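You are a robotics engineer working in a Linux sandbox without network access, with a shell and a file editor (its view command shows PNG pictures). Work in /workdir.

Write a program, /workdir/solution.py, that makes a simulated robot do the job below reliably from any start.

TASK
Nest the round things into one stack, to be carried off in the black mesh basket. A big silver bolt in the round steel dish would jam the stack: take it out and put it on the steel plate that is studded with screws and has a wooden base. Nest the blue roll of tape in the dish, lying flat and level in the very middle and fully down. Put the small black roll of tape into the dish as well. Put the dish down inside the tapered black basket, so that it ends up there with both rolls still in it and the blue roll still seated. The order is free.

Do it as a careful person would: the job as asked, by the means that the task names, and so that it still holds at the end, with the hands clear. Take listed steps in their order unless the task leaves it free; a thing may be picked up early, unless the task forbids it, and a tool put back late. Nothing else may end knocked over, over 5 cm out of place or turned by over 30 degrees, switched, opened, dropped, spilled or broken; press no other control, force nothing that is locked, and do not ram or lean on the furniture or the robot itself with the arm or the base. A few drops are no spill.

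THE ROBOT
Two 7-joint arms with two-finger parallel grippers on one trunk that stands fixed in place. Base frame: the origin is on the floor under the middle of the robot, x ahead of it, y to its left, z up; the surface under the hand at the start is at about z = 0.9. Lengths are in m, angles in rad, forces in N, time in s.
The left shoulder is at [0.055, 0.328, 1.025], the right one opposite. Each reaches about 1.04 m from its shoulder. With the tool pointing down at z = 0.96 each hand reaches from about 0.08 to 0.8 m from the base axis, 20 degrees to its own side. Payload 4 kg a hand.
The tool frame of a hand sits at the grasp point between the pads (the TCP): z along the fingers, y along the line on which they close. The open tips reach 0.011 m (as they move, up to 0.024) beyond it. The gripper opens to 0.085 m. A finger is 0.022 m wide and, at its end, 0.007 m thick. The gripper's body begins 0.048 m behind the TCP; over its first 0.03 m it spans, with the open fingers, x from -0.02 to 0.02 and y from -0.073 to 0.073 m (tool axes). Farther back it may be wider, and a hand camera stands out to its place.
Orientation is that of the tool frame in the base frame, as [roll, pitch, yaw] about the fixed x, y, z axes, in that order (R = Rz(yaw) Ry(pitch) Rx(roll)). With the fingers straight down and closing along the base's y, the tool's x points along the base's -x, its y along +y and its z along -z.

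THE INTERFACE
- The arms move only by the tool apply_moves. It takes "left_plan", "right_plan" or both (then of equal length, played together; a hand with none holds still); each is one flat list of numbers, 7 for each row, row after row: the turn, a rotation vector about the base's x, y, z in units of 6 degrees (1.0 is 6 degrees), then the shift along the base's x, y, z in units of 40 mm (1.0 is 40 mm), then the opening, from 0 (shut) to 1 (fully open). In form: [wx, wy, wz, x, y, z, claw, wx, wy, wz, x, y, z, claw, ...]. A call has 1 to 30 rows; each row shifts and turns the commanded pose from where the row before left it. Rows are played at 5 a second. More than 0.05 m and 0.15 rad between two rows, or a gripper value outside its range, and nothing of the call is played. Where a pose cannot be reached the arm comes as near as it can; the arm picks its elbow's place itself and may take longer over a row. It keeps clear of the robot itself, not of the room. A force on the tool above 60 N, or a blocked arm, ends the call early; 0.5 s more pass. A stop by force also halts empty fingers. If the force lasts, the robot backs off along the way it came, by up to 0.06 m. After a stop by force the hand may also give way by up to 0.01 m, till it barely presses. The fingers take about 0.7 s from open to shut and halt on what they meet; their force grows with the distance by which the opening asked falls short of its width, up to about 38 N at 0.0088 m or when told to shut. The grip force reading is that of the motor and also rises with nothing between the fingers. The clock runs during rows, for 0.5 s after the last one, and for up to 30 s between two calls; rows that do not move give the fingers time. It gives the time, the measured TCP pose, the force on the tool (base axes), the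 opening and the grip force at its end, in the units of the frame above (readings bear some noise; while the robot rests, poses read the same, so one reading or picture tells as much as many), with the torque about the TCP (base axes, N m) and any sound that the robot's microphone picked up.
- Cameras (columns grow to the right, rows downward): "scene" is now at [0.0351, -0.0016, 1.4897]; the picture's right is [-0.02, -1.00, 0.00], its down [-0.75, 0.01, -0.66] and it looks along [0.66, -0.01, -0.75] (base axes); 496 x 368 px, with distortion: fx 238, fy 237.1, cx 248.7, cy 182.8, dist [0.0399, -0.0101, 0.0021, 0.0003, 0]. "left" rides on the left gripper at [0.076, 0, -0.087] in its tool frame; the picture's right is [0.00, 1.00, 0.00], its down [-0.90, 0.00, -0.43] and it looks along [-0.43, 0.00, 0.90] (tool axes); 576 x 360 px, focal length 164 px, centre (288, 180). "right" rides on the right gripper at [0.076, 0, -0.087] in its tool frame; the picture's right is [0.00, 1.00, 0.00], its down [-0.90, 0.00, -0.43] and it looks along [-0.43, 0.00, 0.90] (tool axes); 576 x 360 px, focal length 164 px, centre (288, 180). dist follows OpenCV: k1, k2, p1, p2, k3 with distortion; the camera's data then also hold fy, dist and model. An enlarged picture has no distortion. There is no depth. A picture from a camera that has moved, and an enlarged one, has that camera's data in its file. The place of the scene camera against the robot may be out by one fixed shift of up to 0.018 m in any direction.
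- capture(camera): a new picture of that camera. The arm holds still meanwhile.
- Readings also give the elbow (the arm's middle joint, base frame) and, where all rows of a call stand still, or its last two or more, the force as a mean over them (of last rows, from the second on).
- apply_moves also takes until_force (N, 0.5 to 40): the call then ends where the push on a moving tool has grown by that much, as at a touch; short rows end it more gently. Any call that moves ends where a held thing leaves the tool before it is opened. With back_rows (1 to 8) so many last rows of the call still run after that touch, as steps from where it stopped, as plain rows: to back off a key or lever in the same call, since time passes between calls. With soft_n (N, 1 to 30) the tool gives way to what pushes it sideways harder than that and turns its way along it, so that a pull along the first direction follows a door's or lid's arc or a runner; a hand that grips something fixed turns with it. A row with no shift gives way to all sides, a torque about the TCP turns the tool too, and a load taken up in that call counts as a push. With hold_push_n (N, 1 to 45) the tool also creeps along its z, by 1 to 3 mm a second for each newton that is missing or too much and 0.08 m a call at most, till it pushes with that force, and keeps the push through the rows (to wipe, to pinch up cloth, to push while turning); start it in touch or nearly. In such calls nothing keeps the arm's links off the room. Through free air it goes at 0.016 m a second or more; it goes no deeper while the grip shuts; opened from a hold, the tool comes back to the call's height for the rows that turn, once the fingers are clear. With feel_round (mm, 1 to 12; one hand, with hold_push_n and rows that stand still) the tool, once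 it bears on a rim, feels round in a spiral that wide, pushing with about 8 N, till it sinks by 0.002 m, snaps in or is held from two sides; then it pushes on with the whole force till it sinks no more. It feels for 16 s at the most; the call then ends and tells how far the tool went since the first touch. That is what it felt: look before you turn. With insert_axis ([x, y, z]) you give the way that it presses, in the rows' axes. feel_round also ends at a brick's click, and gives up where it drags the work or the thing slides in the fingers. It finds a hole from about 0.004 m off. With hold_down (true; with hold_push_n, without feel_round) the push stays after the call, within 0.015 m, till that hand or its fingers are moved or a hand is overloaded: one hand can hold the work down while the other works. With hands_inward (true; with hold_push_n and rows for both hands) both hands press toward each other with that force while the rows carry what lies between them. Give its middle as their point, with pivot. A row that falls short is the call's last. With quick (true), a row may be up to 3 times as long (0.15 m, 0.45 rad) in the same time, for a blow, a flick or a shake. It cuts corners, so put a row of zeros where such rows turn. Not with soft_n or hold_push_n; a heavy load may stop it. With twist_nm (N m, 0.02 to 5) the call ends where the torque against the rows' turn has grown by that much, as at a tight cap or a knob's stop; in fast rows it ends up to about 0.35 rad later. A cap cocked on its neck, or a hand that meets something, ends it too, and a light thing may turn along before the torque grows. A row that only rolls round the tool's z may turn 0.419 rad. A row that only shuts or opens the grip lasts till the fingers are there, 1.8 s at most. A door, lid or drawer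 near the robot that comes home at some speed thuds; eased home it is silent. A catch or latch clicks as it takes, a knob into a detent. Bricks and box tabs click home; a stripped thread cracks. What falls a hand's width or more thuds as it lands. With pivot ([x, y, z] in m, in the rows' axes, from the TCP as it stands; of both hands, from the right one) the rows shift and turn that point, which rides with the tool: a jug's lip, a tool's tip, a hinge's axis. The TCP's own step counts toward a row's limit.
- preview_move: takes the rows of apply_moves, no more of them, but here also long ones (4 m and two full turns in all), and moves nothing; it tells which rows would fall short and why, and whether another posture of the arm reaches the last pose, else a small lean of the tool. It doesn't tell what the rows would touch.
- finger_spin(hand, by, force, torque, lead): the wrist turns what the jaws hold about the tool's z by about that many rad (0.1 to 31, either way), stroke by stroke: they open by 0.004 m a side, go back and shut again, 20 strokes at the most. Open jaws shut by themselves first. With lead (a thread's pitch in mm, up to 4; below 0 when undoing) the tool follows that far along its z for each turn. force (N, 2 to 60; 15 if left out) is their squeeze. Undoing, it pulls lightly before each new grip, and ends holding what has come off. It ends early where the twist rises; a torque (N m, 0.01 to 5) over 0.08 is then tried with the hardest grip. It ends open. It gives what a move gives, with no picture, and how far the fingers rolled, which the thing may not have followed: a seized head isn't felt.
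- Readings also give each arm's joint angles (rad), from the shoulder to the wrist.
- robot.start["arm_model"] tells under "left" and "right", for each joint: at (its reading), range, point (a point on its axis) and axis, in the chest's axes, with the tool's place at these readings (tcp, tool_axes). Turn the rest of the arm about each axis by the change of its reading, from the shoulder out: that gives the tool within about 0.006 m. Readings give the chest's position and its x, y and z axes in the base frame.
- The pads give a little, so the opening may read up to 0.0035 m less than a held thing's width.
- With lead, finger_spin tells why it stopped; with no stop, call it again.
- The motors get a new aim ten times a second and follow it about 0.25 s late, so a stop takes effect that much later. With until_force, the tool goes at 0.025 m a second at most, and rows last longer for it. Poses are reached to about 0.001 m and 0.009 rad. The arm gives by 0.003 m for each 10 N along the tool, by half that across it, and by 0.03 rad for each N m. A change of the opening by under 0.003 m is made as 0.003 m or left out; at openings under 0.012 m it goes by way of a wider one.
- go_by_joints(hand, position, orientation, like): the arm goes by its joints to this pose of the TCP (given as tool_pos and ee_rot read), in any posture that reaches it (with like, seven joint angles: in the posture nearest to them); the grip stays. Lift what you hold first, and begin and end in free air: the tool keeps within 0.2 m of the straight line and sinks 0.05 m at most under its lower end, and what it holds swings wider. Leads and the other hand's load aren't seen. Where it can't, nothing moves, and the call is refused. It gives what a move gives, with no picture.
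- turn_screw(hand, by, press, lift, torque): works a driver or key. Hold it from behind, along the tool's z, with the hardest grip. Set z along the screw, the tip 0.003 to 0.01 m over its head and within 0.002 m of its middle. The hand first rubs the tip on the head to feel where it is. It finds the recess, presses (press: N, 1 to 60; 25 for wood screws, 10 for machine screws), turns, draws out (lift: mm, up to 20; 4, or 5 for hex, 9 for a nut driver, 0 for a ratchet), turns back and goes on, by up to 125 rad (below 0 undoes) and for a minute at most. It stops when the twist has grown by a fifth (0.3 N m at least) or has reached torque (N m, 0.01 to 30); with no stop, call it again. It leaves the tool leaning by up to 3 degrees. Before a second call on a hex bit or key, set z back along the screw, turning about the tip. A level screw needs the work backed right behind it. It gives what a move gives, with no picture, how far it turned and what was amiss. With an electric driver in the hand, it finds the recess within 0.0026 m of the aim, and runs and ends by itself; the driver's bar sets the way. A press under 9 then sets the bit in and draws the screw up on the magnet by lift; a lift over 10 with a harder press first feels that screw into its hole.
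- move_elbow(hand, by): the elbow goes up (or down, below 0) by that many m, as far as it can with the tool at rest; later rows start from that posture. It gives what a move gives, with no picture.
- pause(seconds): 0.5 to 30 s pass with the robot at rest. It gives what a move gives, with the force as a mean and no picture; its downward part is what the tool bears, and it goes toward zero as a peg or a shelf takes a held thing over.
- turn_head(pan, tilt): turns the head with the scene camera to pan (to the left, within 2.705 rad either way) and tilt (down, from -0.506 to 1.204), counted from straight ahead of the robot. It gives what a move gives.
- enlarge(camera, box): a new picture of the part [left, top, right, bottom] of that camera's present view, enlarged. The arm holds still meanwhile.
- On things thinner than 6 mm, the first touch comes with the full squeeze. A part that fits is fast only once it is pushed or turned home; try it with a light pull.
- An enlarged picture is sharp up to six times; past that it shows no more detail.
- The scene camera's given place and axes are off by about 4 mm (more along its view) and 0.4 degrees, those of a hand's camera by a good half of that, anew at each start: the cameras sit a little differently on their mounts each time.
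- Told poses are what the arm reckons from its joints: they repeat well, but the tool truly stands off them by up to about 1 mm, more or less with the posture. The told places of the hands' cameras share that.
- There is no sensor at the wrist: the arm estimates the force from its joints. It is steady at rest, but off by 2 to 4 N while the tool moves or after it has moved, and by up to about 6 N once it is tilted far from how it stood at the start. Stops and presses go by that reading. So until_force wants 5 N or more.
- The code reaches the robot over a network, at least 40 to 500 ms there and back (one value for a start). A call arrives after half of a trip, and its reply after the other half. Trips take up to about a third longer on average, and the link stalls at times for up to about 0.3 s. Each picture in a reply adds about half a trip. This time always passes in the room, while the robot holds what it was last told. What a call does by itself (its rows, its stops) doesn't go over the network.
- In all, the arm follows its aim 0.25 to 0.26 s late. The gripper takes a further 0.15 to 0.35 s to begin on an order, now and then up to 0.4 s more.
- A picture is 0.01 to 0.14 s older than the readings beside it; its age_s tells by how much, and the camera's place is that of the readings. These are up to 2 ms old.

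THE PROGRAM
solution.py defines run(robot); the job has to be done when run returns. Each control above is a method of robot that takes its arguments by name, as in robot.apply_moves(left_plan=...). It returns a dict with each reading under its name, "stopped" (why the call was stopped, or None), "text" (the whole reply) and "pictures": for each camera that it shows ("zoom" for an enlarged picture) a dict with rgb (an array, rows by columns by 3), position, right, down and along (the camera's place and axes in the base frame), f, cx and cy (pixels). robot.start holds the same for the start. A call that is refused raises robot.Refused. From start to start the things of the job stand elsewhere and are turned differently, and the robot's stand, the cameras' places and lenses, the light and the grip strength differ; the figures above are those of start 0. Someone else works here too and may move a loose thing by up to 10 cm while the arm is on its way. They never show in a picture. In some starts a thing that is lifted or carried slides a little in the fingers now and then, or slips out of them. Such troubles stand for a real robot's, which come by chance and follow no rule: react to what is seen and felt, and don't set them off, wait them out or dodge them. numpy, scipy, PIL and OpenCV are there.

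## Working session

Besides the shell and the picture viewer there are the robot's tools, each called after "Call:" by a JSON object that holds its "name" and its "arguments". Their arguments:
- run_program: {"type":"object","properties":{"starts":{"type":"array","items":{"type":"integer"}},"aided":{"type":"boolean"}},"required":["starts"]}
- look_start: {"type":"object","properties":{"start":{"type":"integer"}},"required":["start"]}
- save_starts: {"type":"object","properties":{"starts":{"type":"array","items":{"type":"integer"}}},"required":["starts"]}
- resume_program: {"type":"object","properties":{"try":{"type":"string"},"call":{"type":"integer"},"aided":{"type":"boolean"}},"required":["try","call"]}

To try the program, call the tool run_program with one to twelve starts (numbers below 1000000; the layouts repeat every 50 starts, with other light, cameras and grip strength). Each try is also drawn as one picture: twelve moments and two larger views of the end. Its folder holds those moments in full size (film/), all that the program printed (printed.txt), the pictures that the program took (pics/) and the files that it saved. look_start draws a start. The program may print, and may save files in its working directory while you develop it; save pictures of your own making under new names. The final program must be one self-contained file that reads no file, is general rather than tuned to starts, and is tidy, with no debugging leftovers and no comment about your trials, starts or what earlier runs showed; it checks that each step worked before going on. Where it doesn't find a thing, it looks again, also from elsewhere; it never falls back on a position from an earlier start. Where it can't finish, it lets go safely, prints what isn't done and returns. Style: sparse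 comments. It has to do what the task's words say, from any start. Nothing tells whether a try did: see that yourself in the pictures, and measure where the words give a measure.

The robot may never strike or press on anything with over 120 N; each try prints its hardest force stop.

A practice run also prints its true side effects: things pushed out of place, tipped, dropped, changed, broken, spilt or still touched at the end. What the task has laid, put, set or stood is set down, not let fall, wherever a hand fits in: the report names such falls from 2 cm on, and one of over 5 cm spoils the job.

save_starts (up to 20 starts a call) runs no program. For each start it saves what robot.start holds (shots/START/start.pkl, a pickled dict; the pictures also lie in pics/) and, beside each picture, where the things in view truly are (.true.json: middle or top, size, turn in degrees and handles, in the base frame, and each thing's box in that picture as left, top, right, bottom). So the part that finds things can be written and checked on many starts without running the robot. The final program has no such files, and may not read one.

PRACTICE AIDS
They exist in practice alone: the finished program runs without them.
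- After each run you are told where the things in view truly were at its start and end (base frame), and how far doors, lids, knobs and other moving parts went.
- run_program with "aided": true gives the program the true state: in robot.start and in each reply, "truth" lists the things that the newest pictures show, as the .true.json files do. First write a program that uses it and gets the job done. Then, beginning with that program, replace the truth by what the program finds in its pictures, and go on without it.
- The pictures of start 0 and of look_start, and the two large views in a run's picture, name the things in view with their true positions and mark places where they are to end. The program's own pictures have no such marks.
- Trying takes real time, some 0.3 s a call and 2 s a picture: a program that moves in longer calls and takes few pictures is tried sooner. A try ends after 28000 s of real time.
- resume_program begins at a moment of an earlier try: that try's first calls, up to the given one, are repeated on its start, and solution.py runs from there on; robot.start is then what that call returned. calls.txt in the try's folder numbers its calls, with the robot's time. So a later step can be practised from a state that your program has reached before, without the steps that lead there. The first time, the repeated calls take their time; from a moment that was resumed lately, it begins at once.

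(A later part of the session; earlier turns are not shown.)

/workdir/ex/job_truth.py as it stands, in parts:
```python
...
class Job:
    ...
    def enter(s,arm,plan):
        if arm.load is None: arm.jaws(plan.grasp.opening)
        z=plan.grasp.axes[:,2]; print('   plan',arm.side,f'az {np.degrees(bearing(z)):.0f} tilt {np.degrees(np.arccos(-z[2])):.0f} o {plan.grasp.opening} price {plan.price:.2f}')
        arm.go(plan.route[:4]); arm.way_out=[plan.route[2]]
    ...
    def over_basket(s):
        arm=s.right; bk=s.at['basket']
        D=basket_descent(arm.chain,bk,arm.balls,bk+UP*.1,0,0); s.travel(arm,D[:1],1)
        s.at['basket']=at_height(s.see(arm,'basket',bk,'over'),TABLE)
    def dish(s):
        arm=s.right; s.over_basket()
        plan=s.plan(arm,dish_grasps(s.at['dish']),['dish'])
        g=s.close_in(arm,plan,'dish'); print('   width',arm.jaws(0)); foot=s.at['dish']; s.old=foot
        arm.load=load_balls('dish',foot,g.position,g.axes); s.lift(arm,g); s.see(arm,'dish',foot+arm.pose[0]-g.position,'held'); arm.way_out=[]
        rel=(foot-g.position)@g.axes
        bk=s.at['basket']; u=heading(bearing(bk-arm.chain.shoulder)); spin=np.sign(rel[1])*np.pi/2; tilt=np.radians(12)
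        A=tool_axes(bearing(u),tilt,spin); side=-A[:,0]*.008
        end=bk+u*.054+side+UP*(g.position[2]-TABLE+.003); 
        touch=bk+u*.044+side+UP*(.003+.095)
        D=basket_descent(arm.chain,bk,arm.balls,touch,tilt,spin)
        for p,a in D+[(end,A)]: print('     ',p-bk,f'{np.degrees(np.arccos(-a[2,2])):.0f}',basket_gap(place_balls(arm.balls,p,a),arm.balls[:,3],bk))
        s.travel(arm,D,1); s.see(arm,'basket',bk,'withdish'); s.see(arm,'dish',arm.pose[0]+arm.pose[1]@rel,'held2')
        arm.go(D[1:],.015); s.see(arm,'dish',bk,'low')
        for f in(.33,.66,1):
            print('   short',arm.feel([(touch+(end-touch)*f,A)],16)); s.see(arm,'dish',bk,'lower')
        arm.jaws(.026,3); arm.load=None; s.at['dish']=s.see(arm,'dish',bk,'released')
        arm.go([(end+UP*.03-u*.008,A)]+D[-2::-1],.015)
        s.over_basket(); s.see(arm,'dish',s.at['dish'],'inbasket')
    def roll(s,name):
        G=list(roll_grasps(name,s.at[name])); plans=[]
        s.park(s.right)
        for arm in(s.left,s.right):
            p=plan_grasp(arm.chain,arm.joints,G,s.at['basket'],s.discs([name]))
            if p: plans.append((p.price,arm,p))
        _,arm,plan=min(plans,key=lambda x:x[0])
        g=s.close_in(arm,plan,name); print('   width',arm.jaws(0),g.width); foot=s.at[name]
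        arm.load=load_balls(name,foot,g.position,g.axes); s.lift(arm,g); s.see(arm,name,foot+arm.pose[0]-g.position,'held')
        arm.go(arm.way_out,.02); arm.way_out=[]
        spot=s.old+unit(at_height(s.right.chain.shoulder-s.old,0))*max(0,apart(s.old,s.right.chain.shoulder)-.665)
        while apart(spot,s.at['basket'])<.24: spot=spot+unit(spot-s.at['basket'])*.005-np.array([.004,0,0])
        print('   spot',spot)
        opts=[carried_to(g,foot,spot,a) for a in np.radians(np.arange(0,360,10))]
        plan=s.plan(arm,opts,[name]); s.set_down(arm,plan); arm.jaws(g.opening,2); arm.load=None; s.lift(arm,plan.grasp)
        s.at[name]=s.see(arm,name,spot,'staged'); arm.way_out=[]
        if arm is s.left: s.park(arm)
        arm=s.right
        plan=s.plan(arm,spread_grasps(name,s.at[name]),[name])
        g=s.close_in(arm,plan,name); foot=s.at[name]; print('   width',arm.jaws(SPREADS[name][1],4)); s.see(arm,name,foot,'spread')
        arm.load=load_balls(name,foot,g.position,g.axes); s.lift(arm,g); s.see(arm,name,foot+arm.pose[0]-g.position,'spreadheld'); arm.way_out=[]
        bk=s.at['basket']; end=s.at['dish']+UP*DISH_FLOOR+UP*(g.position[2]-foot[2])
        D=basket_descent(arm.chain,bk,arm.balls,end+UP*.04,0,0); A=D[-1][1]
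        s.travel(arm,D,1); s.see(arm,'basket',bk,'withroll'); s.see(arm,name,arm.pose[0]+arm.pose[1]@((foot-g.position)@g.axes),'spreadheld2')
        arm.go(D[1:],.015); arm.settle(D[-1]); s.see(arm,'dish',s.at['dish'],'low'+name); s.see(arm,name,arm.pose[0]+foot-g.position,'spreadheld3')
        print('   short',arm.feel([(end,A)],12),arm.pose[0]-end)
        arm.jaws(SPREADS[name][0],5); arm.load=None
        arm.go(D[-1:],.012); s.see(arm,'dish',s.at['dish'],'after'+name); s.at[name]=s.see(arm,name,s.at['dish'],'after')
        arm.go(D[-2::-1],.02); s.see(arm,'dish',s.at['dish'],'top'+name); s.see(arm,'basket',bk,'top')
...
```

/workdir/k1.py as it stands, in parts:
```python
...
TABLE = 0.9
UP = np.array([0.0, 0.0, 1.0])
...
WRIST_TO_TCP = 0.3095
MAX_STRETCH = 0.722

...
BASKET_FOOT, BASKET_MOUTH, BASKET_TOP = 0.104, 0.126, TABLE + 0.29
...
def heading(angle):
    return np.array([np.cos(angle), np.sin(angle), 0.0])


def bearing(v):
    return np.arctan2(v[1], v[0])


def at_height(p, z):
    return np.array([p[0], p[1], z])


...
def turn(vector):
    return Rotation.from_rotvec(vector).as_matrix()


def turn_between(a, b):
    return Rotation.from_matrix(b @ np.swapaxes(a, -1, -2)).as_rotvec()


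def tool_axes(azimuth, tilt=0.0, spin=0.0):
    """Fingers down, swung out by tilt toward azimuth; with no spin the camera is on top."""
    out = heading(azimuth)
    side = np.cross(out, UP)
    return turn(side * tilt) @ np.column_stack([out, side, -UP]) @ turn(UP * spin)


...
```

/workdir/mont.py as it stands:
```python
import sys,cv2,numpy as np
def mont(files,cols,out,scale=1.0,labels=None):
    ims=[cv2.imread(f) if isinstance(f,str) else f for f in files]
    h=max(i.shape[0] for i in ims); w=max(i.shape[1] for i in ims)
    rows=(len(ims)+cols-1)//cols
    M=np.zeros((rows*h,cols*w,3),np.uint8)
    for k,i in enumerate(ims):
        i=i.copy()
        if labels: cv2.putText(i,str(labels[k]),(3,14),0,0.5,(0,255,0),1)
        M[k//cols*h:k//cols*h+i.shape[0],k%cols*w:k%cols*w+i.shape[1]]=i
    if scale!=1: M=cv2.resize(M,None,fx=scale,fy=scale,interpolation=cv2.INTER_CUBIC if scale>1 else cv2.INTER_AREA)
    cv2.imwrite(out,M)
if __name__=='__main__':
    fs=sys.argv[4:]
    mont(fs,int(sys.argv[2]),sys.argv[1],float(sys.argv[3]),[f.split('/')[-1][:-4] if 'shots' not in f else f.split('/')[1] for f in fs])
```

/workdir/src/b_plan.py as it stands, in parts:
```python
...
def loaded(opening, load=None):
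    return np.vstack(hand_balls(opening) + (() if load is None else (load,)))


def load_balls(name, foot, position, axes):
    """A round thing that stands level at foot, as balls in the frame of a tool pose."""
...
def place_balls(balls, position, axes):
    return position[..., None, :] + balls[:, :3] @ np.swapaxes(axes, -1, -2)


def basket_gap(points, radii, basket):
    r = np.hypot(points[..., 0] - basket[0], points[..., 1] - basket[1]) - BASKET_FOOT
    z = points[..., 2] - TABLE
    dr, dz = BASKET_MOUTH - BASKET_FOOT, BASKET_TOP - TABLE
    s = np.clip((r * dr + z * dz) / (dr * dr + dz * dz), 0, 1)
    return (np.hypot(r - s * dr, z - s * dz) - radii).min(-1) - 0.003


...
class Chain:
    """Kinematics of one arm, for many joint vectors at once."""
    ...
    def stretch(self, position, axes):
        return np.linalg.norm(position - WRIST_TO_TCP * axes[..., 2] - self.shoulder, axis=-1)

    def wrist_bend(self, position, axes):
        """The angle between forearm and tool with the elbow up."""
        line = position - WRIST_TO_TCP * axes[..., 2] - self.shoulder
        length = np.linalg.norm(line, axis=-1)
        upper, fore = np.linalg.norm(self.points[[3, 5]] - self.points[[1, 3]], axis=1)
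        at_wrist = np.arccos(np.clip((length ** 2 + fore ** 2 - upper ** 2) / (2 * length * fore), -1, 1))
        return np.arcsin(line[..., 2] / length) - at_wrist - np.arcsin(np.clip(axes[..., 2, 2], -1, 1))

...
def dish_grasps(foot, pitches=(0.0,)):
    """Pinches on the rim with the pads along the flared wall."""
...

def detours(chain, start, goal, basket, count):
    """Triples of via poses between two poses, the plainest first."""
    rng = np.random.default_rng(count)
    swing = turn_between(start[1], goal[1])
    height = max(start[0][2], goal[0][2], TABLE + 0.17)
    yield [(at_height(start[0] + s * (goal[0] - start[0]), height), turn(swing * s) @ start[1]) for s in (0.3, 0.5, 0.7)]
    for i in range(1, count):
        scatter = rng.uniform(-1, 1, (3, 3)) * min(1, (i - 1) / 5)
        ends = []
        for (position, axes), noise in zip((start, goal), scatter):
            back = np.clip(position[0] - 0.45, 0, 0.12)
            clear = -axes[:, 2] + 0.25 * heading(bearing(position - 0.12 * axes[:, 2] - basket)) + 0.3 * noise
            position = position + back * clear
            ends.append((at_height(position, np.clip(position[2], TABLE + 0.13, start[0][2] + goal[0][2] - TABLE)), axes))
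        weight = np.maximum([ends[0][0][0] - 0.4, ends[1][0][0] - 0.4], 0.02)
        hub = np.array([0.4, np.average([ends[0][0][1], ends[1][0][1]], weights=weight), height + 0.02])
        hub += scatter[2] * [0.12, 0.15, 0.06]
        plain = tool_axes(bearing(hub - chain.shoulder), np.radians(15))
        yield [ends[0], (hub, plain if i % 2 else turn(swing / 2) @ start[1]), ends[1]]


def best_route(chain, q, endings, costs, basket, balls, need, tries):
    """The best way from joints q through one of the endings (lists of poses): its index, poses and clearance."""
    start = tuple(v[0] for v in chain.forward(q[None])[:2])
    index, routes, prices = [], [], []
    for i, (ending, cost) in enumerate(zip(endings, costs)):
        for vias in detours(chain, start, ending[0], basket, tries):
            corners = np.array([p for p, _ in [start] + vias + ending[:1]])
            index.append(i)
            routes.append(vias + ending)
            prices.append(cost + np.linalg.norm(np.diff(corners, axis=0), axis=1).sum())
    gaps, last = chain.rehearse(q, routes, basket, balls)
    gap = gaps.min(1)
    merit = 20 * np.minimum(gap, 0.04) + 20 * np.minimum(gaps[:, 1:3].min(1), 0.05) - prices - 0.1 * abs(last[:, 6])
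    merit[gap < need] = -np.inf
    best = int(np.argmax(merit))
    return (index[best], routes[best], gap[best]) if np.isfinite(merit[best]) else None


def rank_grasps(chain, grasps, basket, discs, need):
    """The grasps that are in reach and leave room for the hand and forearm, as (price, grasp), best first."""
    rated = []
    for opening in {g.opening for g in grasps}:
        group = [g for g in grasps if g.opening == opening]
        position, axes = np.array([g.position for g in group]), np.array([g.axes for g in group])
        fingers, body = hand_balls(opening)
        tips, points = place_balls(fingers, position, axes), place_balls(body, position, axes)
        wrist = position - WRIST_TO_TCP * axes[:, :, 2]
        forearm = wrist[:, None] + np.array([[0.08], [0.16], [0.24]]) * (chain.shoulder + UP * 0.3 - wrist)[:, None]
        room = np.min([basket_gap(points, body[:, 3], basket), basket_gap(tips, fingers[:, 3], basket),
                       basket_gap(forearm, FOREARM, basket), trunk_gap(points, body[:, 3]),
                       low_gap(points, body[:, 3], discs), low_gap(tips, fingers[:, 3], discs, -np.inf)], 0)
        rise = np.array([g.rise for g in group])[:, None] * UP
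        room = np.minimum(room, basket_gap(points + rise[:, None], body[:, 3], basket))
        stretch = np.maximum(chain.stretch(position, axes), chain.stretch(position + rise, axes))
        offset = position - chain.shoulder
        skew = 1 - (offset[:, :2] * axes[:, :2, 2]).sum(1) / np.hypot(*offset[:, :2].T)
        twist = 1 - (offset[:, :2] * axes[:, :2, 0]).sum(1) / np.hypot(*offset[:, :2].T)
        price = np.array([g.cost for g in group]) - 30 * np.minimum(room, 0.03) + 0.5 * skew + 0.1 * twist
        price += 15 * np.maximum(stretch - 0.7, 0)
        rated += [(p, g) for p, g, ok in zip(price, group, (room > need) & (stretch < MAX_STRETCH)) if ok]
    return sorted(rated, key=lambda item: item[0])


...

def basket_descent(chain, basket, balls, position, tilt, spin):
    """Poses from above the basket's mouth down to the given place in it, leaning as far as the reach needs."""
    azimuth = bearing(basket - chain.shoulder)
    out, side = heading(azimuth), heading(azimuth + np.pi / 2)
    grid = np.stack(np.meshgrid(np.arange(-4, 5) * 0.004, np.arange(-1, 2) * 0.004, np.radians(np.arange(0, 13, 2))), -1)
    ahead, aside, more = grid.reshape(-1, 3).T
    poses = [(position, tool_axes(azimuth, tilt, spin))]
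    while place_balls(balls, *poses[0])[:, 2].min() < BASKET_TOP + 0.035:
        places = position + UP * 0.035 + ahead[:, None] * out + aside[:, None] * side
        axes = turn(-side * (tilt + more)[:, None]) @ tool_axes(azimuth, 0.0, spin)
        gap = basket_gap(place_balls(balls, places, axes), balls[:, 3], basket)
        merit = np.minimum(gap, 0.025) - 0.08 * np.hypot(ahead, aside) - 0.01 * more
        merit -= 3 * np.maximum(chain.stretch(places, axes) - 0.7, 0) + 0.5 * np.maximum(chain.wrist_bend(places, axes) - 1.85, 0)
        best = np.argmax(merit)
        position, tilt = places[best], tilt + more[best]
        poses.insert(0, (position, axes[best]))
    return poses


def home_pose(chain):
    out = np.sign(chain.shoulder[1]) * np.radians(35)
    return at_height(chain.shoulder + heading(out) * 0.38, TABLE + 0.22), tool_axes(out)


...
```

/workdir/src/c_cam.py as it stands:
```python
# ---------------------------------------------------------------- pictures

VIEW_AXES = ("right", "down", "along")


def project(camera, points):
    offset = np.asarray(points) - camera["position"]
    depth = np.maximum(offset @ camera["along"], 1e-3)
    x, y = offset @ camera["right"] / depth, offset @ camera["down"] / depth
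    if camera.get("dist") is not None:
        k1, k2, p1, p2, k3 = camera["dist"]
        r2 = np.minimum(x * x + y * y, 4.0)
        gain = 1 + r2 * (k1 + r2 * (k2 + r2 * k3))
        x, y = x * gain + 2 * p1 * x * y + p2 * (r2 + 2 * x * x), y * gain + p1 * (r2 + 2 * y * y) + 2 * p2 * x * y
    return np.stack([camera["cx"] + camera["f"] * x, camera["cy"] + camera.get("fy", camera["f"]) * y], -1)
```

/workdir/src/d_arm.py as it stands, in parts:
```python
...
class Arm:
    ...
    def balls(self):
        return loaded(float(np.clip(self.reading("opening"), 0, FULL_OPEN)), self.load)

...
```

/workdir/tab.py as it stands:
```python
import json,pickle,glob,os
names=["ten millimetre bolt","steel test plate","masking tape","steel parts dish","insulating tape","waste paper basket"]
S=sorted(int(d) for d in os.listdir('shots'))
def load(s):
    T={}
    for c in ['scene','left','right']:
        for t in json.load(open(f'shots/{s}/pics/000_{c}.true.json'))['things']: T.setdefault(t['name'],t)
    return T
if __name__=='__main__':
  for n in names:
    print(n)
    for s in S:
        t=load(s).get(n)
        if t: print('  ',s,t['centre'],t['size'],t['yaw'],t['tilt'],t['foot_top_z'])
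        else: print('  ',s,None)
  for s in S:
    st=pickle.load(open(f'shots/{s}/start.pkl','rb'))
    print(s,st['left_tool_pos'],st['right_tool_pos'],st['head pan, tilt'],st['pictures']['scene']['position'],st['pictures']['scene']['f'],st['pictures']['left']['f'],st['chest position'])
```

```bash
cd /workdir && cat src/a_base.py src/b_plan.py > k1.py && cat > t4.py <<'EOF'
from k1 import *
import pickle,time,sys
from tab import load,S
np.set_printoptions(precision=3,suppress=True,linewidth=160)
st=pickle.load(open('shots/0/start.pkl','rb'))
c=Chain(st,'right')
def descent(chain,basket,balls,position,axes):
    out=heading(bearing(basket-chain.shoulder)); side=np.cross(out,UP)
    grid=np.stack(np.meshgrid(np.arange(-3,4)*.004,np.arange(-2,3)*.004,np.radians(np.arange(0,13,2)),np.radians([-3,0,3])),-1)
    ahead,aside,more,roll=grid.reshape(-1,4).T
    shifts=UP*.035+ahead[:,None]*out+aside[:,None]*side
    swings=turn(more[:,None]*side+roll[:,None]*out)
    poses=[(position,axes)]
    while place_balls(balls,*poses[0])[:,2].min()<BASKET_TOP+.03:
        places,axes=poses[0][0]+shifts,swings@poses[0][1]
        gap=basket_gap(place_balls(balls,places,axes),balls[:,3],basket)
        merit=np.minimum(gap,.025)-.08*np.hypot(ahead,aside)-.01*np.hypot(more,roll)
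        merit-=3*np.maximum(chain.stretch(places,axes)-.7,0)+.5*np.maximum(chain.wrist_bend(places,axes)-1.85,0)
        b=np.argmax(merit); poses.insert(0,(places[b],axes[b]))
    return poses
foot=np.array([.63,.14,.9])
for bk in ([.634,-.221,.9],[.695,-.1,.9],[.616,-.345,.9]):
  bk=np.array(bk); az=bearing(bk-c.shoulder)
  for g in [g for g in dish_grasps(foot) if abs(bearing(g.axes[:,2])-np.radians(30))<.01][:1]:
    rel=(foot-g.position)@g.axes; balls=loaded(.004,load_balls('dish',foot,g.position,g.axes)); hb=loaded(.012); ob=loaded(.026)
    spin=np.sign(rel[1])*np.pi/2
    for psi in np.radians([0,30,60,90,-30,-60,-90]):
      for lean in np.radians([6,12]):
        best=None
        for d in np.radians(np.arange(-30,31,5)):
          for pitch in np.radians([0]):
            A=tool_axes(az+psi,lean,spin)
            cen=bk-heading(az+psi+d)*.022; end=cen+heading(az+psi)*.0725+UP*(g.position[2]-.9+.003)
            gap=basket_gap(place_balls(hb,end,A),hb[:,3],bk)
            if best is None or gap>best[0]: best=(gap,d,end,A)
        gap,d,end,A=best
        touch=end-heading(az+psi)*.01+UP*.05
        D=descent(c,bk,balls,touch,A); gs=[basket_gap(place_balls(balls,p,a),balls[:,3],bk) for p,a in D]
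        print(bk[:2],f'psi {np.degrees(psi):4.0f} lean {np.degrees(lean):.0f} d {np.degrees(d):3.0f} gap {gap:.4f} open {basket_gap(place_balls(ob,end,A),ob[:,3],bk):.4f} st {c.stretch(end,A):.3f} top {D[0][0][2]-.9:.3f} tilt {np.degrees(np.arccos(-D[0][1][2,2])):.0f} mingap {min(gs):.3f} wb {max(c.wrist_bend(p,a) for p,a in D):.2f} st {max(c.stretch(p,a) for p,a in D):.3f}')
EOF
python3 t4.py
```

```text
[ 0.634 -0.221] psi    0 lean 6 d  -5 gap 0.0024 open 0.0021 st 0.650 top 0.483 tilt 48 mingap 0.011 wb 1.56 st 0.699
[ 0.634 -0.221] psi    0 lean 12 d -15 gap 0.0089 open 0.0089 st 0.619 top 0.483 tilt 48 mingap 0.016 wb 1.56 st 0.700
[ 0.634 -0.221] psi   30 lean 6 d  -5 gap 0.0024 open 0.0021 st 0.647 top 0.448 tilt 39 mingap 0.011 wb 1.63 st 0.700
[ 0.634 -0.221] psi   30 lean 12 d -15 gap 0.0089 open 0.0089 st 0.618 top 0.483 tilt 47 mingap 0.016 wb 1.57 st 0.699
[ 0.634 -0.221] psi   60 lean 6 d  -5 gap 0.0024 open 0.0021 st 0.640 top 0.448 tilt 41 mingap 0.011 wb 1.62 st 0.699
[ 0.634 -0.221] psi   60 lean 12 d -15 gap 0.0089 open 0.0089 st 0.620 top 0.448 tilt 40 mingap 0.016 wb 1.58 st 0.700
[ 0.634 -0.221] psi   90 lean 6 d  -5 gap 0.0024 open 0.0021 st 0.631 top 0.448 tilt 39 mingap 0.011 wb 1.65 st 0.699
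[ 0.634 -0.221] psi   90 lean 12 d -15 gap 0.0089 open 0.0089 st 0.626 top 0.448 tilt 41 mingap 0.016 wb 1.56 st 0.700
[ 0.634 -0.221] psi  -30 lean 6 d  -5 gap 0.0024 open 0.0021 st 0.648 top 0.483 tilt 48 mingap 0.011 wb 1.54 st 0.700
[ 0.634 -0.221] psi  -30 lean 12 d -15 gap 0.0089 open 0.0089 st 0.623 top 0.483 tilt 50 mingap 0.016 wb 1.53 st 0.700
[ 0.634 -0.221] psi  -60 lean 6 d  -5 gap 0.0024 open 0.0021 st 0.643 top 0.448 tilt 44 mingap 0.011 wb 1.52 st 0.700
[ 0.634 -0.221] psi  -60 lean 12 d -15 gap 0.0089 open 0.0089 st 0.629 top 0.448 tilt 44 mingap 0.016 wb 1.54 st 0.700
[ 0.634 -0.221] psi  -90 lean 6 d  -5 gap 0.0024 open 0.0021 st 0.635 top 0.448 tilt 43 mingap 0.011 wb 1.55 st 0.700
[ 0.634 -0.221] psi  -90 lean 12 d -15 gap 0.0089 open 0.0089 st 0.636 top 0.448 tilt 43 mingap 0.016 wb 1.49 st 0.700
[ 0.695 -0.1  ] psi    0 lean 6 d  -5 gap 0.0024 open 0.0021 st 0.735 top 0.483 tilt 56 mingap 0.011 wb 1.85 st 0.743
[ 0.695 -0.1  ] psi    0 lean 12 d -15 gap 0.0089 open 0.0089 st 0.704 top 0.483 tilt 56 mingap 0.016 wb 1.47 st 0.712
[ 0.695 -0.1  ] psi   30 lean 6 d  -5 gap 0.0024 open 0.0021 st 0.732 top 0.483 tilt 55 mingap 0.011 wb 1.86 st 0.741
[ 0.695 -0.1  ] psi   30 lean 12 d -15 gap 0.0089 open 0.0089 st 0.703 top 0.483 tilt 55 mingap 0.016 wb 1.47 st 0.712
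[ 0.695 -0.1  ] psi   60 lean 6 d  -5 gap 0.0024 open 0.0021 st 0.725 top 0.448 tilt 50 mingap 0.011 wb 1.86 st 0.738
[ 0.695 -0.1  ] psi   60 lean 12 d -15 gap 0.0089 open 0.0089 st 0.705 top 0.448 tilt 50 mingap 0.016 wb 1.51 st 0.718
[ 0.695 -0.1  ] psi   90 lean 6 d  -5 gap 0.0024 open 0.0021 st 0.716 top 0.448 tilt 52 mingap 0.011 wb 1.79 st 0.734
[ 0.695 -0.1  ] psi   90 lean 12 d -15 gap 0.0089 open 0.0089 st 0.711 top 0.448 tilt 51 mingap 0.016 wb 1.59 st 0.729
[ 0.695 -0.1  ] psi  -30 lean 6 d  -5 gap 0.0024 open 0.0021 st 0.734 top 0.483 tilt 59 mingap 0.011 wb 1.85 st 0.743
[ 0.695 -0.1  ] psi  -30 lean 12 d -15 gap 0.0089 open 0.0089 st 0.708 top 0.483 tilt 59 mingap 0.016 wb 1.50 st 0.718
[ 0.695 -0.1  ] psi  -60 lean 6 d  -5 gap 0.0024 open 0.0021 st 0.728 top 0.448 tilt 53 mingap 0.009 wb 1.86 st 0.741
[ 0.695 -0.1  ] psi  -60 lean 12 d -15 gap 0.0089 open 0.0089 st 0.715 top 0.483 tilt 64 mingap 0.014 wb 1.59 st 0.728
[ 0.695 -0.1  ] psi  -90 lean 6 d  -5 gap 0.0024 open 0.0021 st 0.720 top 0.448 tilt 52 mingap 0.004 wb 1.86 st 0.737
[ 0.695 -0.1  ] psi  -90 lean 12 d -15 gap 0.0089 open 0.0089 st 0.722 top 0.448 tilt 56 mingap 0.007 wb 1.74 st 0.739
[ 0.616 -0.345] psi    0 lean 6 d  -5 gap 0.0024 open 0.0021 st 0.624 top 0.483 tilt 44 mingap 0.011 wb 1.64 st 0.700
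[ 0.616 -0.345] psi    0 lean 12 d -15 gap 0.0089 open 0.0089 st 0.593 top 0.483 tilt 45 mingap 0.016 wb 1.64 st 0.700
[ 0.616 -0.345] psi   30 lean 6 d  -5 gap 0.0024 open 0.0021 st 0.621 top 0.448 tilt 38 mingap 0.011 wb 1.64 st 0.700
[ 0.616 -0.345] psi   30 lean 12 d -15 gap 0.0089 open 0.0089 st 0.592 top 0.448 tilt 37 mingap 0.016 wb 1.65 st 0.700
[ 0.616 -0.345] psi   60 lean 6 d  -5 gap 0.0024 open 0.0021 st 0.614 top 0.448 tilt 37 mingap 0.011 wb 1.70 st 0.699
[ 0.616 -0.345] psi   60 lean 12 d -15 gap 0.0089 open 0.0089 st 0.595 top 0.448 tilt 38 mingap 0.016 wb 1.64 st 0.699
[ 0.616 -0.345] psi   90 lean 6 d  -5 gap 0.0024 open 0.0021 st 0.606 top 0.448 tilt 34 mingap 0.011 wb 1.68 st 0.700
[ 0.616 -0.345] psi   90 lean 12 d -15 gap 0.0089 open 0.0089 st 0.600 top 0.448 tilt 35 mingap 0.016 wb 1.67 st 0.700
[ 0.616 -0.345] psi  -30 lean 6 d  -5 gap 0.0024 open 0.0021 st 0.623 top 0.448 tilt 40 mingap 0.011 wb 1.61 st 0.700
[ 0.616 -0.345] psi  -30 lean 12 d -15 gap 0.0089 open 0.0089 st 0.597 top 0.448 tilt 39 mingap 0.016 wb 1.63 st 0.700
[ 0.616 -0.345] psi  -60 lean 6 d  -5 gap 0.0024 open 0.0021 st 0.617 top 0.448 tilt 39 mingap 0.011 wb 1.65 st 0.700
[ 0.616 -0.345] psi  -60 lean 12 d -15 gap 0.0089 open 0.0089 st 0.604 top 0.448 tilt 39 mingap 0.016 wb 1.60 st 0.700
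[ 0.616 -0.345] psi  -90 lean 6 d  -5 gap 0.0024 open 0.0021 st 0.609 top 0.448 tilt 38 mingap 0.011 wb 1.60 st 0.699
[ 0.616 -0.345] psi  -90 lean 12 d -15 gap 0.0089 open 0.0089 st 0.611 top 0.448 tilt 39 mingap 0.016 wb 1.53 st 0.700
```

```bash
cd /workdir && python3 - <<'EOF'
import re
p='src/b_plan.py'; s=open(p).read()
a=s.index('def detours('); b=s.index('def best_route(')
s=s[:a]+'''def within_reach(chain, position, axes):
    """The pose with the tool swung outward as far as the arm's length asks for."""
    side = np.cross(heading(bearing(position - chain.shoulder)), UP)
    options = turn(side * np.radians(np.arange(0, 61, 3))[:, None]) @ axes
    return position, options[np.argmin(np.maximum(chain.stretch(position, options), EASY_STRETCH))]


def detours(chain, start, goal, basket, count):
    """Triples of via poses between two poses, the plainest first."""
    rng = np.random.default_rng(count)
    swing = turn_between(start[1], goal[1])
    low, high = np.maximum(sorted([start[0][2], goal[0][2]]), TABLE + 0.17)
    yield [(at_height(start[0] + s * (goal[0] - start[0]), high), turn(swing * s) @ start[1]) for s in (0.3, 0.5, 0.7)]
    for i in range(1, count):
        scatter = rng.uniform(-1, 1, (3, 3)) * min(1, (i - 1) / 5)
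        ends = []
        for (position, axes), noise in zip((start, goal), scatter):
            back = np.clip(position[0] - 0.45, 0, 0.12)
            clear = -axes[:, 2] + 0.25 * heading(bearing(position - 0.12 * axes[:, 2] - basket)) + 0.3 * noise
            position = position + back * clear
            ends.append((at_height(position, np.clip(position[2], TABLE + 0.13, high + 0.1)), axes))
        weight = np.maximum([ends[0][0][0] - 0.4, ends[1][0][0] - 0.4], 0.02)
        hub = np.array([0.4, np.average([ends[0][0][1], ends[1][0][1]], weights=weight), 0.3 * low + 0.7 * high + 0.02])
        hub += scatter[2] * [0.12, 0.15, 0.06]
        plain = tool_axes(bearing(hub - chain.shoulder), np.radians(15))
        yield [ends[0], (hub, plain if i % 2 else turn(swing / 2) @ start[1]), ends[1]]


'''+s[b:]
s=s.replace('''        for vias in detours(chain, start, ending[0], basket, tries):
''','''        for vias in detours(chain, start, ending[0], basket, tries):
            vias = [within_reach(chain, *via) for via in vias]
''')
a=s.index('def basket_descent('); b=s.index('def home_pose(')
s=s[:a]+'''def basket_descent(chain, basket, balls, position, axes):
    """Poses from above the basket's mouth down to the given one, leaning as far as the reach needs."""
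    out = heading(bearing(basket - chain.shoulder))
    side = np.cross(out, UP)
    grid = np.meshgrid(np.arange(-3, 4) * 0.004, np.arange(-2, 3) * 0.004,
                       np.radians(np.arange(0, 13, 2)), np.radians([-3, 0, 3]))
    ahead, aside, pitch, roll = np.reshape(grid, (4, -1, 1))
    shifts, swings = UP * 0.035 + ahead * out + aside * side, turn(pitch * side + roll * out)
    effort = (0.08 * np.hypot(ahead, aside) + 0.01 * np.hypot(pitch, roll))[:, 0]
    poses = [(position, axes)]
    while place_balls(balls, *poses[0])[:, 2].min() < BASKET_TOP + 0.03:
        places, axes = poses[0][0] + shifts, swings @ poses[0][1]
        merit = np.minimum(basket_gap(place_balls(balls, places, axes), balls[:, 3], basket), 0.025) - effort
        merit -= 3 * np.maximum(chain.stretch(places, axes) - EASY_STRETCH, 0)
        merit -= 0.5 * np.maximum(chain.wrist_bend(places, axes) - 1.85, 0)
        best = np.argmax(merit)
        poses.insert(0, (places[best], axes[best]))
    return poses


'''+s[b:]
s=s.replace('np.maximum(stretch - 0.7, 0)','np.maximum(stretch - EASY_STRETCH, 0)')
open(p,'w').write(s)
p='src/a_base.py'; s=open(p).read()
s=s.replace('MAX_STRETCH = 0.722','EASY_STRETCH, MAX_STRETCH = 0.7, 0.722')
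open(p,'w').write(s)
p='ex/job_truth.py'; s=open(p).read()
s=s.replace("basket_descent(arm.chain,bk,arm.balls,bk+UP*.1,0,0)","basket_descent(arm.chain,bk,arm.balls,bk+UP*.1,tool_axes(bearing(bk-arm.chain.shoulder)))")
s=s.replace("basket_descent(arm.chain,bk,arm.balls,end+UP*.04,0,0)","basket_descent(arm.chain,bk,arm.balls,end+UP*.04,tool_axes(bearing(bk-arm.chain.shoulder)))")
a=s.index("        bk=s.at['basket']; u=heading"); b=s.index("        for p,a in D+[(end,A)]")
s=s[:a]+'''        bk=s.at['basket']; sg=np.sign(rel[1]); az=bearing(bk-arm.chain.shoulder)+sg*np.radians(60); u=heading(az)
        A=tool_axes(az,np.radians(12),sg*np.pi/2)
        end=bk-heading(az-sg*np.radians(15))*.021+u*.0725+UP*(g.position[2]-TABLE+.003)
        touch=end-u*.01+UP*.05
        D=basket_descent(arm.chain,bk,arm.balls,touch,A)
'''+s[b:]
s=s.replace("np.arccos(-z[2])","np.arccos(min(1,-z[2]))")
open(p,'w').write(s)
EOF
cat > mk.sh <<'EOF'
cat src/a_base.py src/b_plan.py > k1.py
cat src/a_base.py src/b_plan.py src/c_cam.py src/d_arm.py ${1:-ex/job_truth.py} > solution.py
python3 -m py_compile solution.py
EOF
sh mk.sh
```

```text
(no output)
```

Call:
{"name": "run_program", "arguments": {"starts": [0], "aided": true}}

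```text
start 0: the program ran to its end; ended at 119 s after 61 calls; force stops 0; side effects: none; picture: runs/007_start0/film.png
truly, at the start (base frame, m): ten millimetre bolt middle [0.63, 0.14, 0.923], turned 90.0 degrees; steel test plate middle [0.261, 0.236, 0.916], turned 74.0 degrees; masking tape middle [0.775, 0.204, 0.912], turned 178.0 degrees; steel parts dish middle [0.63, 0.14, 0.921], turned 90.0 degrees; insulating tape middle [0.781, -0.004, 0.909], turned 37.0 degrees; waste paper basket middle [0.634, -0.221, 1.045], turned -13.0 degrees; hex socket screw middle [0.3, 0.272, 0.928], turned 74.0 degrees; gauge spindle middle [0.34, 0.459, 0.937], turned to 0.0 degrees (shut 0.0, open 122.0); red peak hand middle [0.334, 0.452, 0.932], turned to 0.0 degrees (shut 0.0, open 124.0); star screw middle [0.292, 0.243, 0.928], turned 74.0 degrees; big hex bolt middle [0.252, 0.301, 0.928], turned 74.0 degrees; back cover screw middle [0.272, -0.452, 0.941], turned 90.0 degrees; purple case lid middle [0.333, -0.228, 0.909], turned to 190.6 degrees (shut 0.0, open 191.0); torque gauge middle [0.34, 0.46, 0.915], turned 90.0 degrees; slotted screw middle [0.284, 0.214, 0.928], turned 74.0 degrees; middle hex bolt middle [0.236, 0.243, 0.928], turned 74.0 degrees
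truly, at the end (base frame, m): ten millimetre bolt middle [0.261, 0.235, 0.939], turned 73.0 degrees; steel test plate middle [0.261, 0.236, 0.916], turned 74.0 degrees; masking tape middle [0.775, 0.204, 0.912], turned 178.0 degrees; steel parts dish middle [0.698, -0.225, 0.925], turned 141.0 degrees; insulating tape middle [0.781, -0.004, 0.909], turned 37.0 degrees; waste paper basket middle [0.706, -0.223, 1.045], turned -14.0 degrees; gauge spindle middle [0.34, 0.459, 0.937], turned to 0.0 degrees (shut 0.0, open 122.0); red peak hand middle [0.334, 0.452, 0.932], turned to 0.0 degrees (shut 0.0, open 124.0); torque gauge middle [0.34, 0.46, 0.915], turned 90.0 degrees; sheared bolt head middle [0.47, 0.565, 0.905], turned 105.0 degrees; ten millimetre nut middle [0.55, 0.565, 0.904], turned 90.0 degrees; ten millimetre washer middle [0.58, 0.615, 0.901], turned 115.0 degrees; big hex bolt middle [0.252, 0.301, 0.928], turned 74.0 degrees; hex socket screw middle [0.3, 0.272, 0.928], turned 74.0 degrees; star screw middle [0.292, 0.243, 0.928], turned 74.0 degrees; middle hex bolt middle [0.236, 0.243, 0.928], turned 74.0 degrees
truly, parts that move: gauge spindle turns from 0 (shut) to 122 (open) degrees: 0 at the start, 0 to 0 on the way, 0 at the end; red peak hand turns from 0 (shut) to 124 (open) degrees: 0 at the start, 0 to 0 on the way, 0 at the end; purple case lid turns from 0 (shut) to 191 (open) degrees: 190.6 at the start, 190.6 to 190.6 on the way, 190.6 at the end; shaft clip slides from 0 (shut) to 2 (open) mm: -0 at the start, -0 to -0 on the way, -0 at the end; clear bit cover turns from 0 (shut) to 200 (open) degrees: 200 at the start, 200 to 200 on the way, 200 at the end

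   route gap 0.08012405364206285
  66.6 see basket over True [0.714, -0.233, 1.045] 0 -14.0 [0.9, 1.19] tcp [ 0.6148 -0.2249  1.2448] o 0.0853 0.1 F [ 1.7 -1.8 -0.5]
   plan right az 82 tilt 18 o 0.028 price -1.38
  74.8 see dish standoff True [0.63, 0.14, 0.921] 0 90.0 [0.9, 0.942] tcp [0.6189 0.0551 1.0358] o 0.0279 0.0 F [ 0.4 -0.3  0.3]
  78.9 see dish over True [0.63, 0.14, 0.921] 0 90.0 [0.9, 0.942] tcp [0.6198 0.0672 0.9773] o 0.0279 0.0 F [ 1.8 -1.9  0.6]
   short 0.000594538752697239 [-0.0002  0.0003 -0.0005]
   width 0.004
  86.3 see dish held True [0.625, 0.126, 1.007] 3 93.0 [0.982, 1.033] tcp [0.6189 0.054  1.0348] o 0.004 34.6 F [ 0.6  0.  -6.7]
      [ 0.0139 -0.0377  0.4483] 49 0.07525058313094757
      [ 0.0139 -0.0377  0.4133] 44 0.055441306244946045
      [ 0.0139 -0.0377  0.3783] 40 0.04182496582072795
      [ 0.0139 -0.0377  0.3433] 35 0.03838856469266605
      [ 0.0179 -0.0371  0.3083] 31 0.03599104510541194
      [ 0.0179 -0.0371  0.2733] 27 0.03521989874956799
      [ 0.0179 -0.0371  0.2383] 24 0.034222713671555174
      [ 0.0179 -0.0371  0.2033] 21 0.03212732874700734
      [ 0.0218 -0.0365  0.1683] 19 0.029931939889745313
      [ 0.0218 -0.0365  0.1333] 18 0.026039781901977012
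      [ 0.0218 -0.0365  0.0983] 12 0.016377577143293888
      [ 0.028  -0.0444  0.0483] 12 0.007922922551783809
   route gap 0.016377577143293867
  92.2 see basket withdish True [0.714, -0.233, 1.045] 0 -14.0 [0.9, 1.19] tcp [ 0.7274 -0.271   1.3484] o 0.004 34.4 F [ 2.3 -1.4 -2.3]
  92.2 see dish held2 True [0.74, -0.236, 1.282] 65 107.0 [1.184, 1.38] tcp [ 0.7274 -0.271   1.3484] o 0.004 34.4 F [ 2.3 -1.4 -2.3]
 100.4 see dish low True [0.702, -0.233, 0.943] 30 141.0 [0.881, 1.005] tcp [ 0.7362 -0.27    1.    ] o 0.0036 34.5 F [ 3.1 -1.5  5.8]
   short 0.010911482705036526
 102.5 see dish lower True [0.703, -0.236, 0.94] 25 140.0 [0.886, 0.995] tcp [ 0.7395 -0.2758  0.9919] o 0.0057 36.1 F [ 4.8 -3.6 16.8]
   short 0.0025702608330181215
 105.1 see dish lower True [0.698, -0.227, 0.931] 9 140.0 [0.896, 0.967] tcp [ 0.7407 -0.2731  0.9671] o 0.0111 37.9 F [ 4.5 -3.8 16.5]
   short 0.005957406101384262
 107.2 see dish lower True [0.696, -0.224, 0.925] 0 140.0 [0.904, 0.946] tcp [ 0.7403 -0.2719  0.9498] o 0.0141 37.3 F [-3.8  2.  16.1]
 110.4 see dish released True [0.696, -0.224, 0.925] 0 141.0 [0.904, 0.946] tcp [ 0.7392 -0.2713  0.9529] o 0.0256 0.2 F [ 0.5  0.4 -0.9]
TROUBLE the right arm fell short of its aim
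GAVE UP the right arm fell short of its aim
```

```bash
cd /workdir && tail -12 runs/007_start0/calls.txt; ls runs/007_start0/pics | tail -16 | tr '\n' ' '; python3 mont.py v/a.png 3 0.8 $(ls runs/007_start0/pics/*zoom.png | tail -9 | head -9)
```

```text
50 100.4 s apply_moves
51 100.5 s enlarge
52 102.5 s apply_moves
53 102.6 s enlarge
54 105.1 s apply_moves
55 105.2 s enlarge
56 107.2 s apply_moves
57 107.2 s enlarge
58 110.4 s apply_moves
59 110.5 s enlarge
60 117.1 s apply_moves
61 119.1 s apply_moves
055_zoom.json 055_zoom.png 058_zoom.json 058_zoom.png 059_zoom.json 059_zoom.png 063_zoom.json 063_zoom.png 065_zoom.json 065_zoom.png 068_zoom.json 068_zoom.png 070_zoom.json 070_zoom.png 072_zoom.json 072_zoom.png 
```

View /workdir/runs/007_start0/film.png

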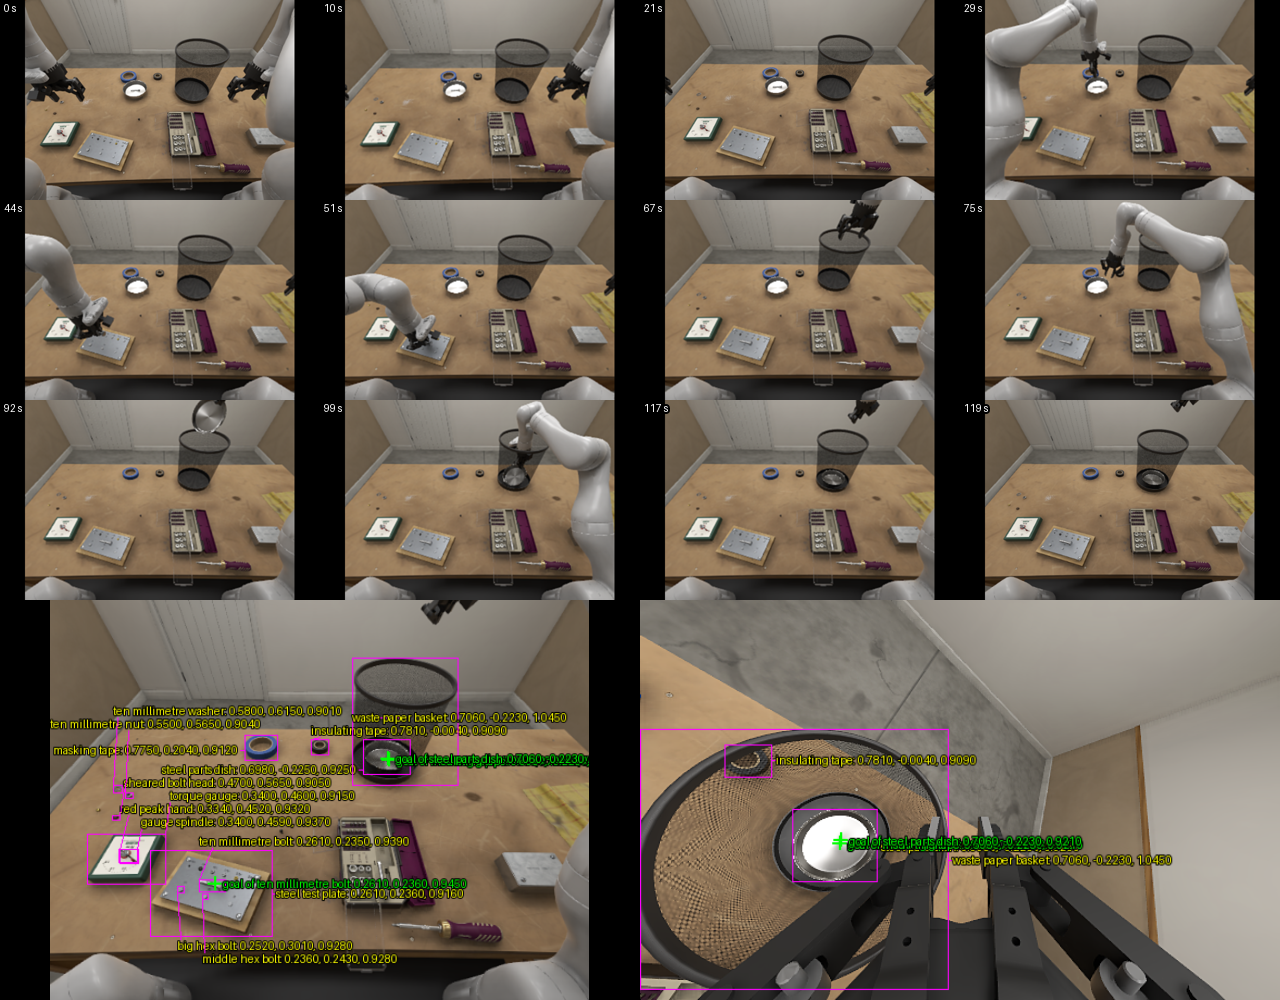

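View /workdir/v/a.png

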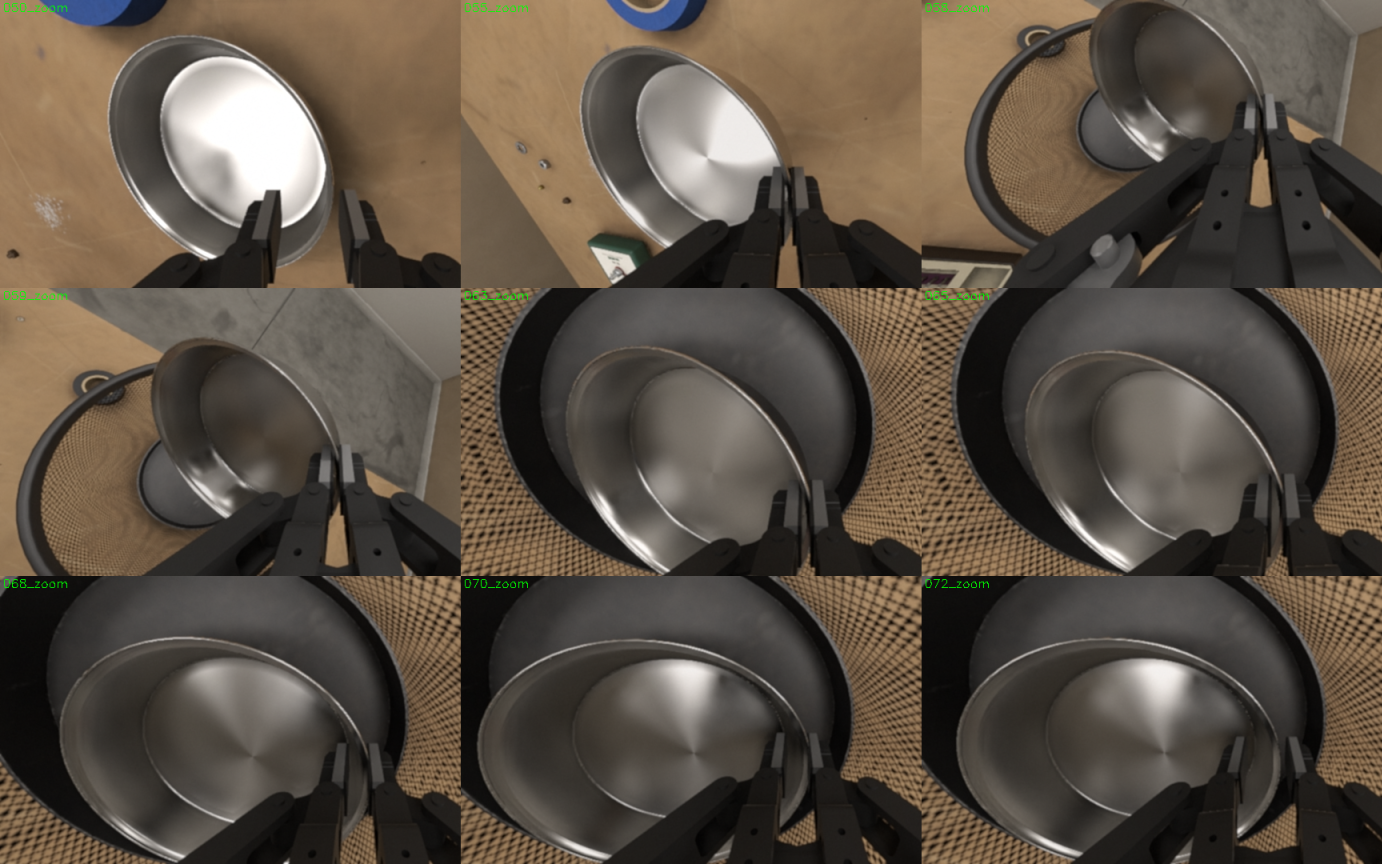

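```bash
cd /workdir && cat > ex/r1.py <<'EOF'
np.set_printoptions(precision=4,suppress=True,linewidth=200)
def run(robot):
    print(robot.start['text'][:1500]); print(list(robot.start.keys()))
EOF
sh mk.sh ex/r1.py; cat runs/007_start0/pics/072_zoom.json | head -c 600
```

```text
{"position": [0.7864, -0.2104, 1.039], "right": [0.6116, -0.7645, 0.2036], "down": [-0.7603, -0.4968, 0.4187], "along": [-0.2189, -0.4109, -0.8851], "f": 245.7, "cx": 430.9, "cy": 178.5, "age_s": 0.039}
```

Call:
{"name": "resume_program", "arguments": {"try": "runs/007_start0", "call": 61}}

```text
start 0: the program ran to its end; ended at 119 s after 0 calls; force stops 0; side effects: none; picture: runs/008_start0/film.png
truly, at the start (base frame, m): ten millimetre bolt middle [0.63, 0.14, 0.923], turned 90.0 degrees; steel test plate middle [0.261, 0.236, 0.916], turned 74.0 degrees; masking tape middle [0.775, 0.204, 0.912], turned 178.0 degrees; steel parts dish middle [0.63, 0.14, 0.921], turned 90.0 degrees; insulating tape middle [0.781, -0.004, 0.909], turned 37.0 degrees; waste paper basket middle [0.634, -0.221, 1.045], turned -13.0 degrees; hex socket screw middle [0.3, 0.272, 0.928], turned 74.0 degrees; gauge spindle middle [0.34, 0.459, 0.937], turned to 0.0 degrees (shut 0.0, open 122.0); red peak hand middle [0.334, 0.452, 0.932], turned to 0.0 degrees (shut 0.0, open 124.0); star screw middle [0.292, 0.243, 0.928], turned 74.0 degrees; big hex bolt middle [0.252, 0.301, 0.928], turned 74.0 degrees; back cover screw middle [0.272, -0.452, 0.941], turned 90.0 degrees; purple case lid middle [0.333, -0.228, 0.909], turned to 190.6 degrees (shut 0.0, open 191.0); torque gauge middle [0.34, 0.46, 0.915], turned 90.0 degrees; slotted screw middle [0.284, 0.214, 0.928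], turned 74.0 degrees; middle hex bolt middle [0.236, 0.243, 0.928], turned 74.0 degrees
truly, at the end (base frame, m): ten millimetre bolt middle [0.261, 0.235, 0.939], turned 73.0 degrees; steel test plate middle [0.261, 0.236, 0.916], turned 74.0 degrees; masking tape middle [0.775, 0.204, 0.912], turned 178.0 degrees; steel parts dish middle [0.698, -0.225, 0.925], turned 141.0 degrees; insulating tape middle [0.781, -0.004, 0.909], turned 37.0 degrees; waste paper basket middle [0.706, -0.223, 1.045], turned -14.0 degrees; gauge spindle middle [0.34, 0.459, 0.937], turned to 0.0 degrees (shut 0.0, open 122.0); red peak hand middle [0.334, 0.452, 0.932], turned to 0.0 degrees (shut 0.0, open 124.0); torque gauge middle [0.34, 0.46, 0.915], turned 90.0 degrees; sheared bolt head middle [0.47, 0.565, 0.905], turned 105.0 degrees; ten millimetre nut middle [0.55, 0.565, 0.904], turned 90.0 degrees; ten millimetre washer middle [0.58, 0.615, 0.901], turned 115.0 degrees; big hex bolt middle [0.252, 0.301, 0.928], turned 74.0 degrees; hex socket screw middle [0.3, 0.272, 0.928], turned 74.0 degrees; star screw middle [0.292, 0.243, 0.928], turned 74.0 degrees; middle hex bolt middle [0.236, 0.243, 0.928], turned 74.0 degrees
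truly, parts that move: gauge spindle turns from 0 (shut) to 122 (open) degrees: 0 at the start, 0 to 0 on the way, 0 at the end; red peak hand turns from 0 (shut) to 124 (open) degrees: 0 at the start, 0 to 0 on the way, 0 at the end; purple case lid turns from 0 (shut) to 191 (open) degrees: 190.6 at the start, 190.6 to 190.6 on the way, 190.6 at the end; shaft clip slides from 0 (shut) to 2 (open) mm: -0 at the start, -0 to -0 on the way, -0 at the end; clear bit cover turns from 0 (shut) to 200 (open) degrees: 200 at the start, 200 to 200 on the way, 200 at the end
t: 119.1
left_tool_pos: [0.3658, 0.547, 1.1199]
left_ee_rot: [-3.141, 0.0, 0.604]
left_ft_force: [1.9, 0.5, 0.3]
left_mean force: [1.84, 0.58, 0.26]
left_torque: [0.06, 0.13, -0.12]
left_opening: 0.0212
left_finger_force: 0.2
left_joint angles: [-0.735, 0.15, -0.138, 1.459, 0.021, 1.534, -0.007]
left_elbow: [0.1028, 0.3759, 1.4411]
right_tool_pos: [0.7281, -0.274, 1.3307]
right_ee_rot: [2.454, -0.518, 0.791]
right_ft_force: [2.6, 0.7, -2.9]
right_mean force: [2.63, 0.24, -2.43]
right_torque: [-0.31, 0.06, -0.13]
right_opening: 0.0256
right_finger_force: 0.0
right_joint angles: [0.093, 0.442, -0.337, 0.714, 0.588, 1.281, 0.3]
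right_elbow: [0.238, -0.3191, 1.4059]
right joints allow a turn about the tool's z of: [3.491, -2.793]
chest position: [-0.0, -0.0, 1.0249]
chest axes: [[1.0, 0.0, 0.0], [0.0, 1.0, 0.0], [0.0, 0.0, 1.0]]
head pan, tilt: [0.0, 0.867]
['stopped', 'text', 't', 'left_tool_pos', 'left_ee_rot', 'left_ft_force', 'left_mean force', 'left_torque', 'left_opening', 'left_finger_force', 'left_joint angles', 'left_elbow', 'right_tool_pos', 'right_ee_rot', 'right_ft_force', 'right_mean force', 'right_torque', 'right_opening', 'right_finger_force', 'right_joint angles', 'right_elbow', "right joints allow a turn about the tool's z of", 'chest position', 'chest axes', 'head pan, tilt', 'pictures', 'arm_model']
```

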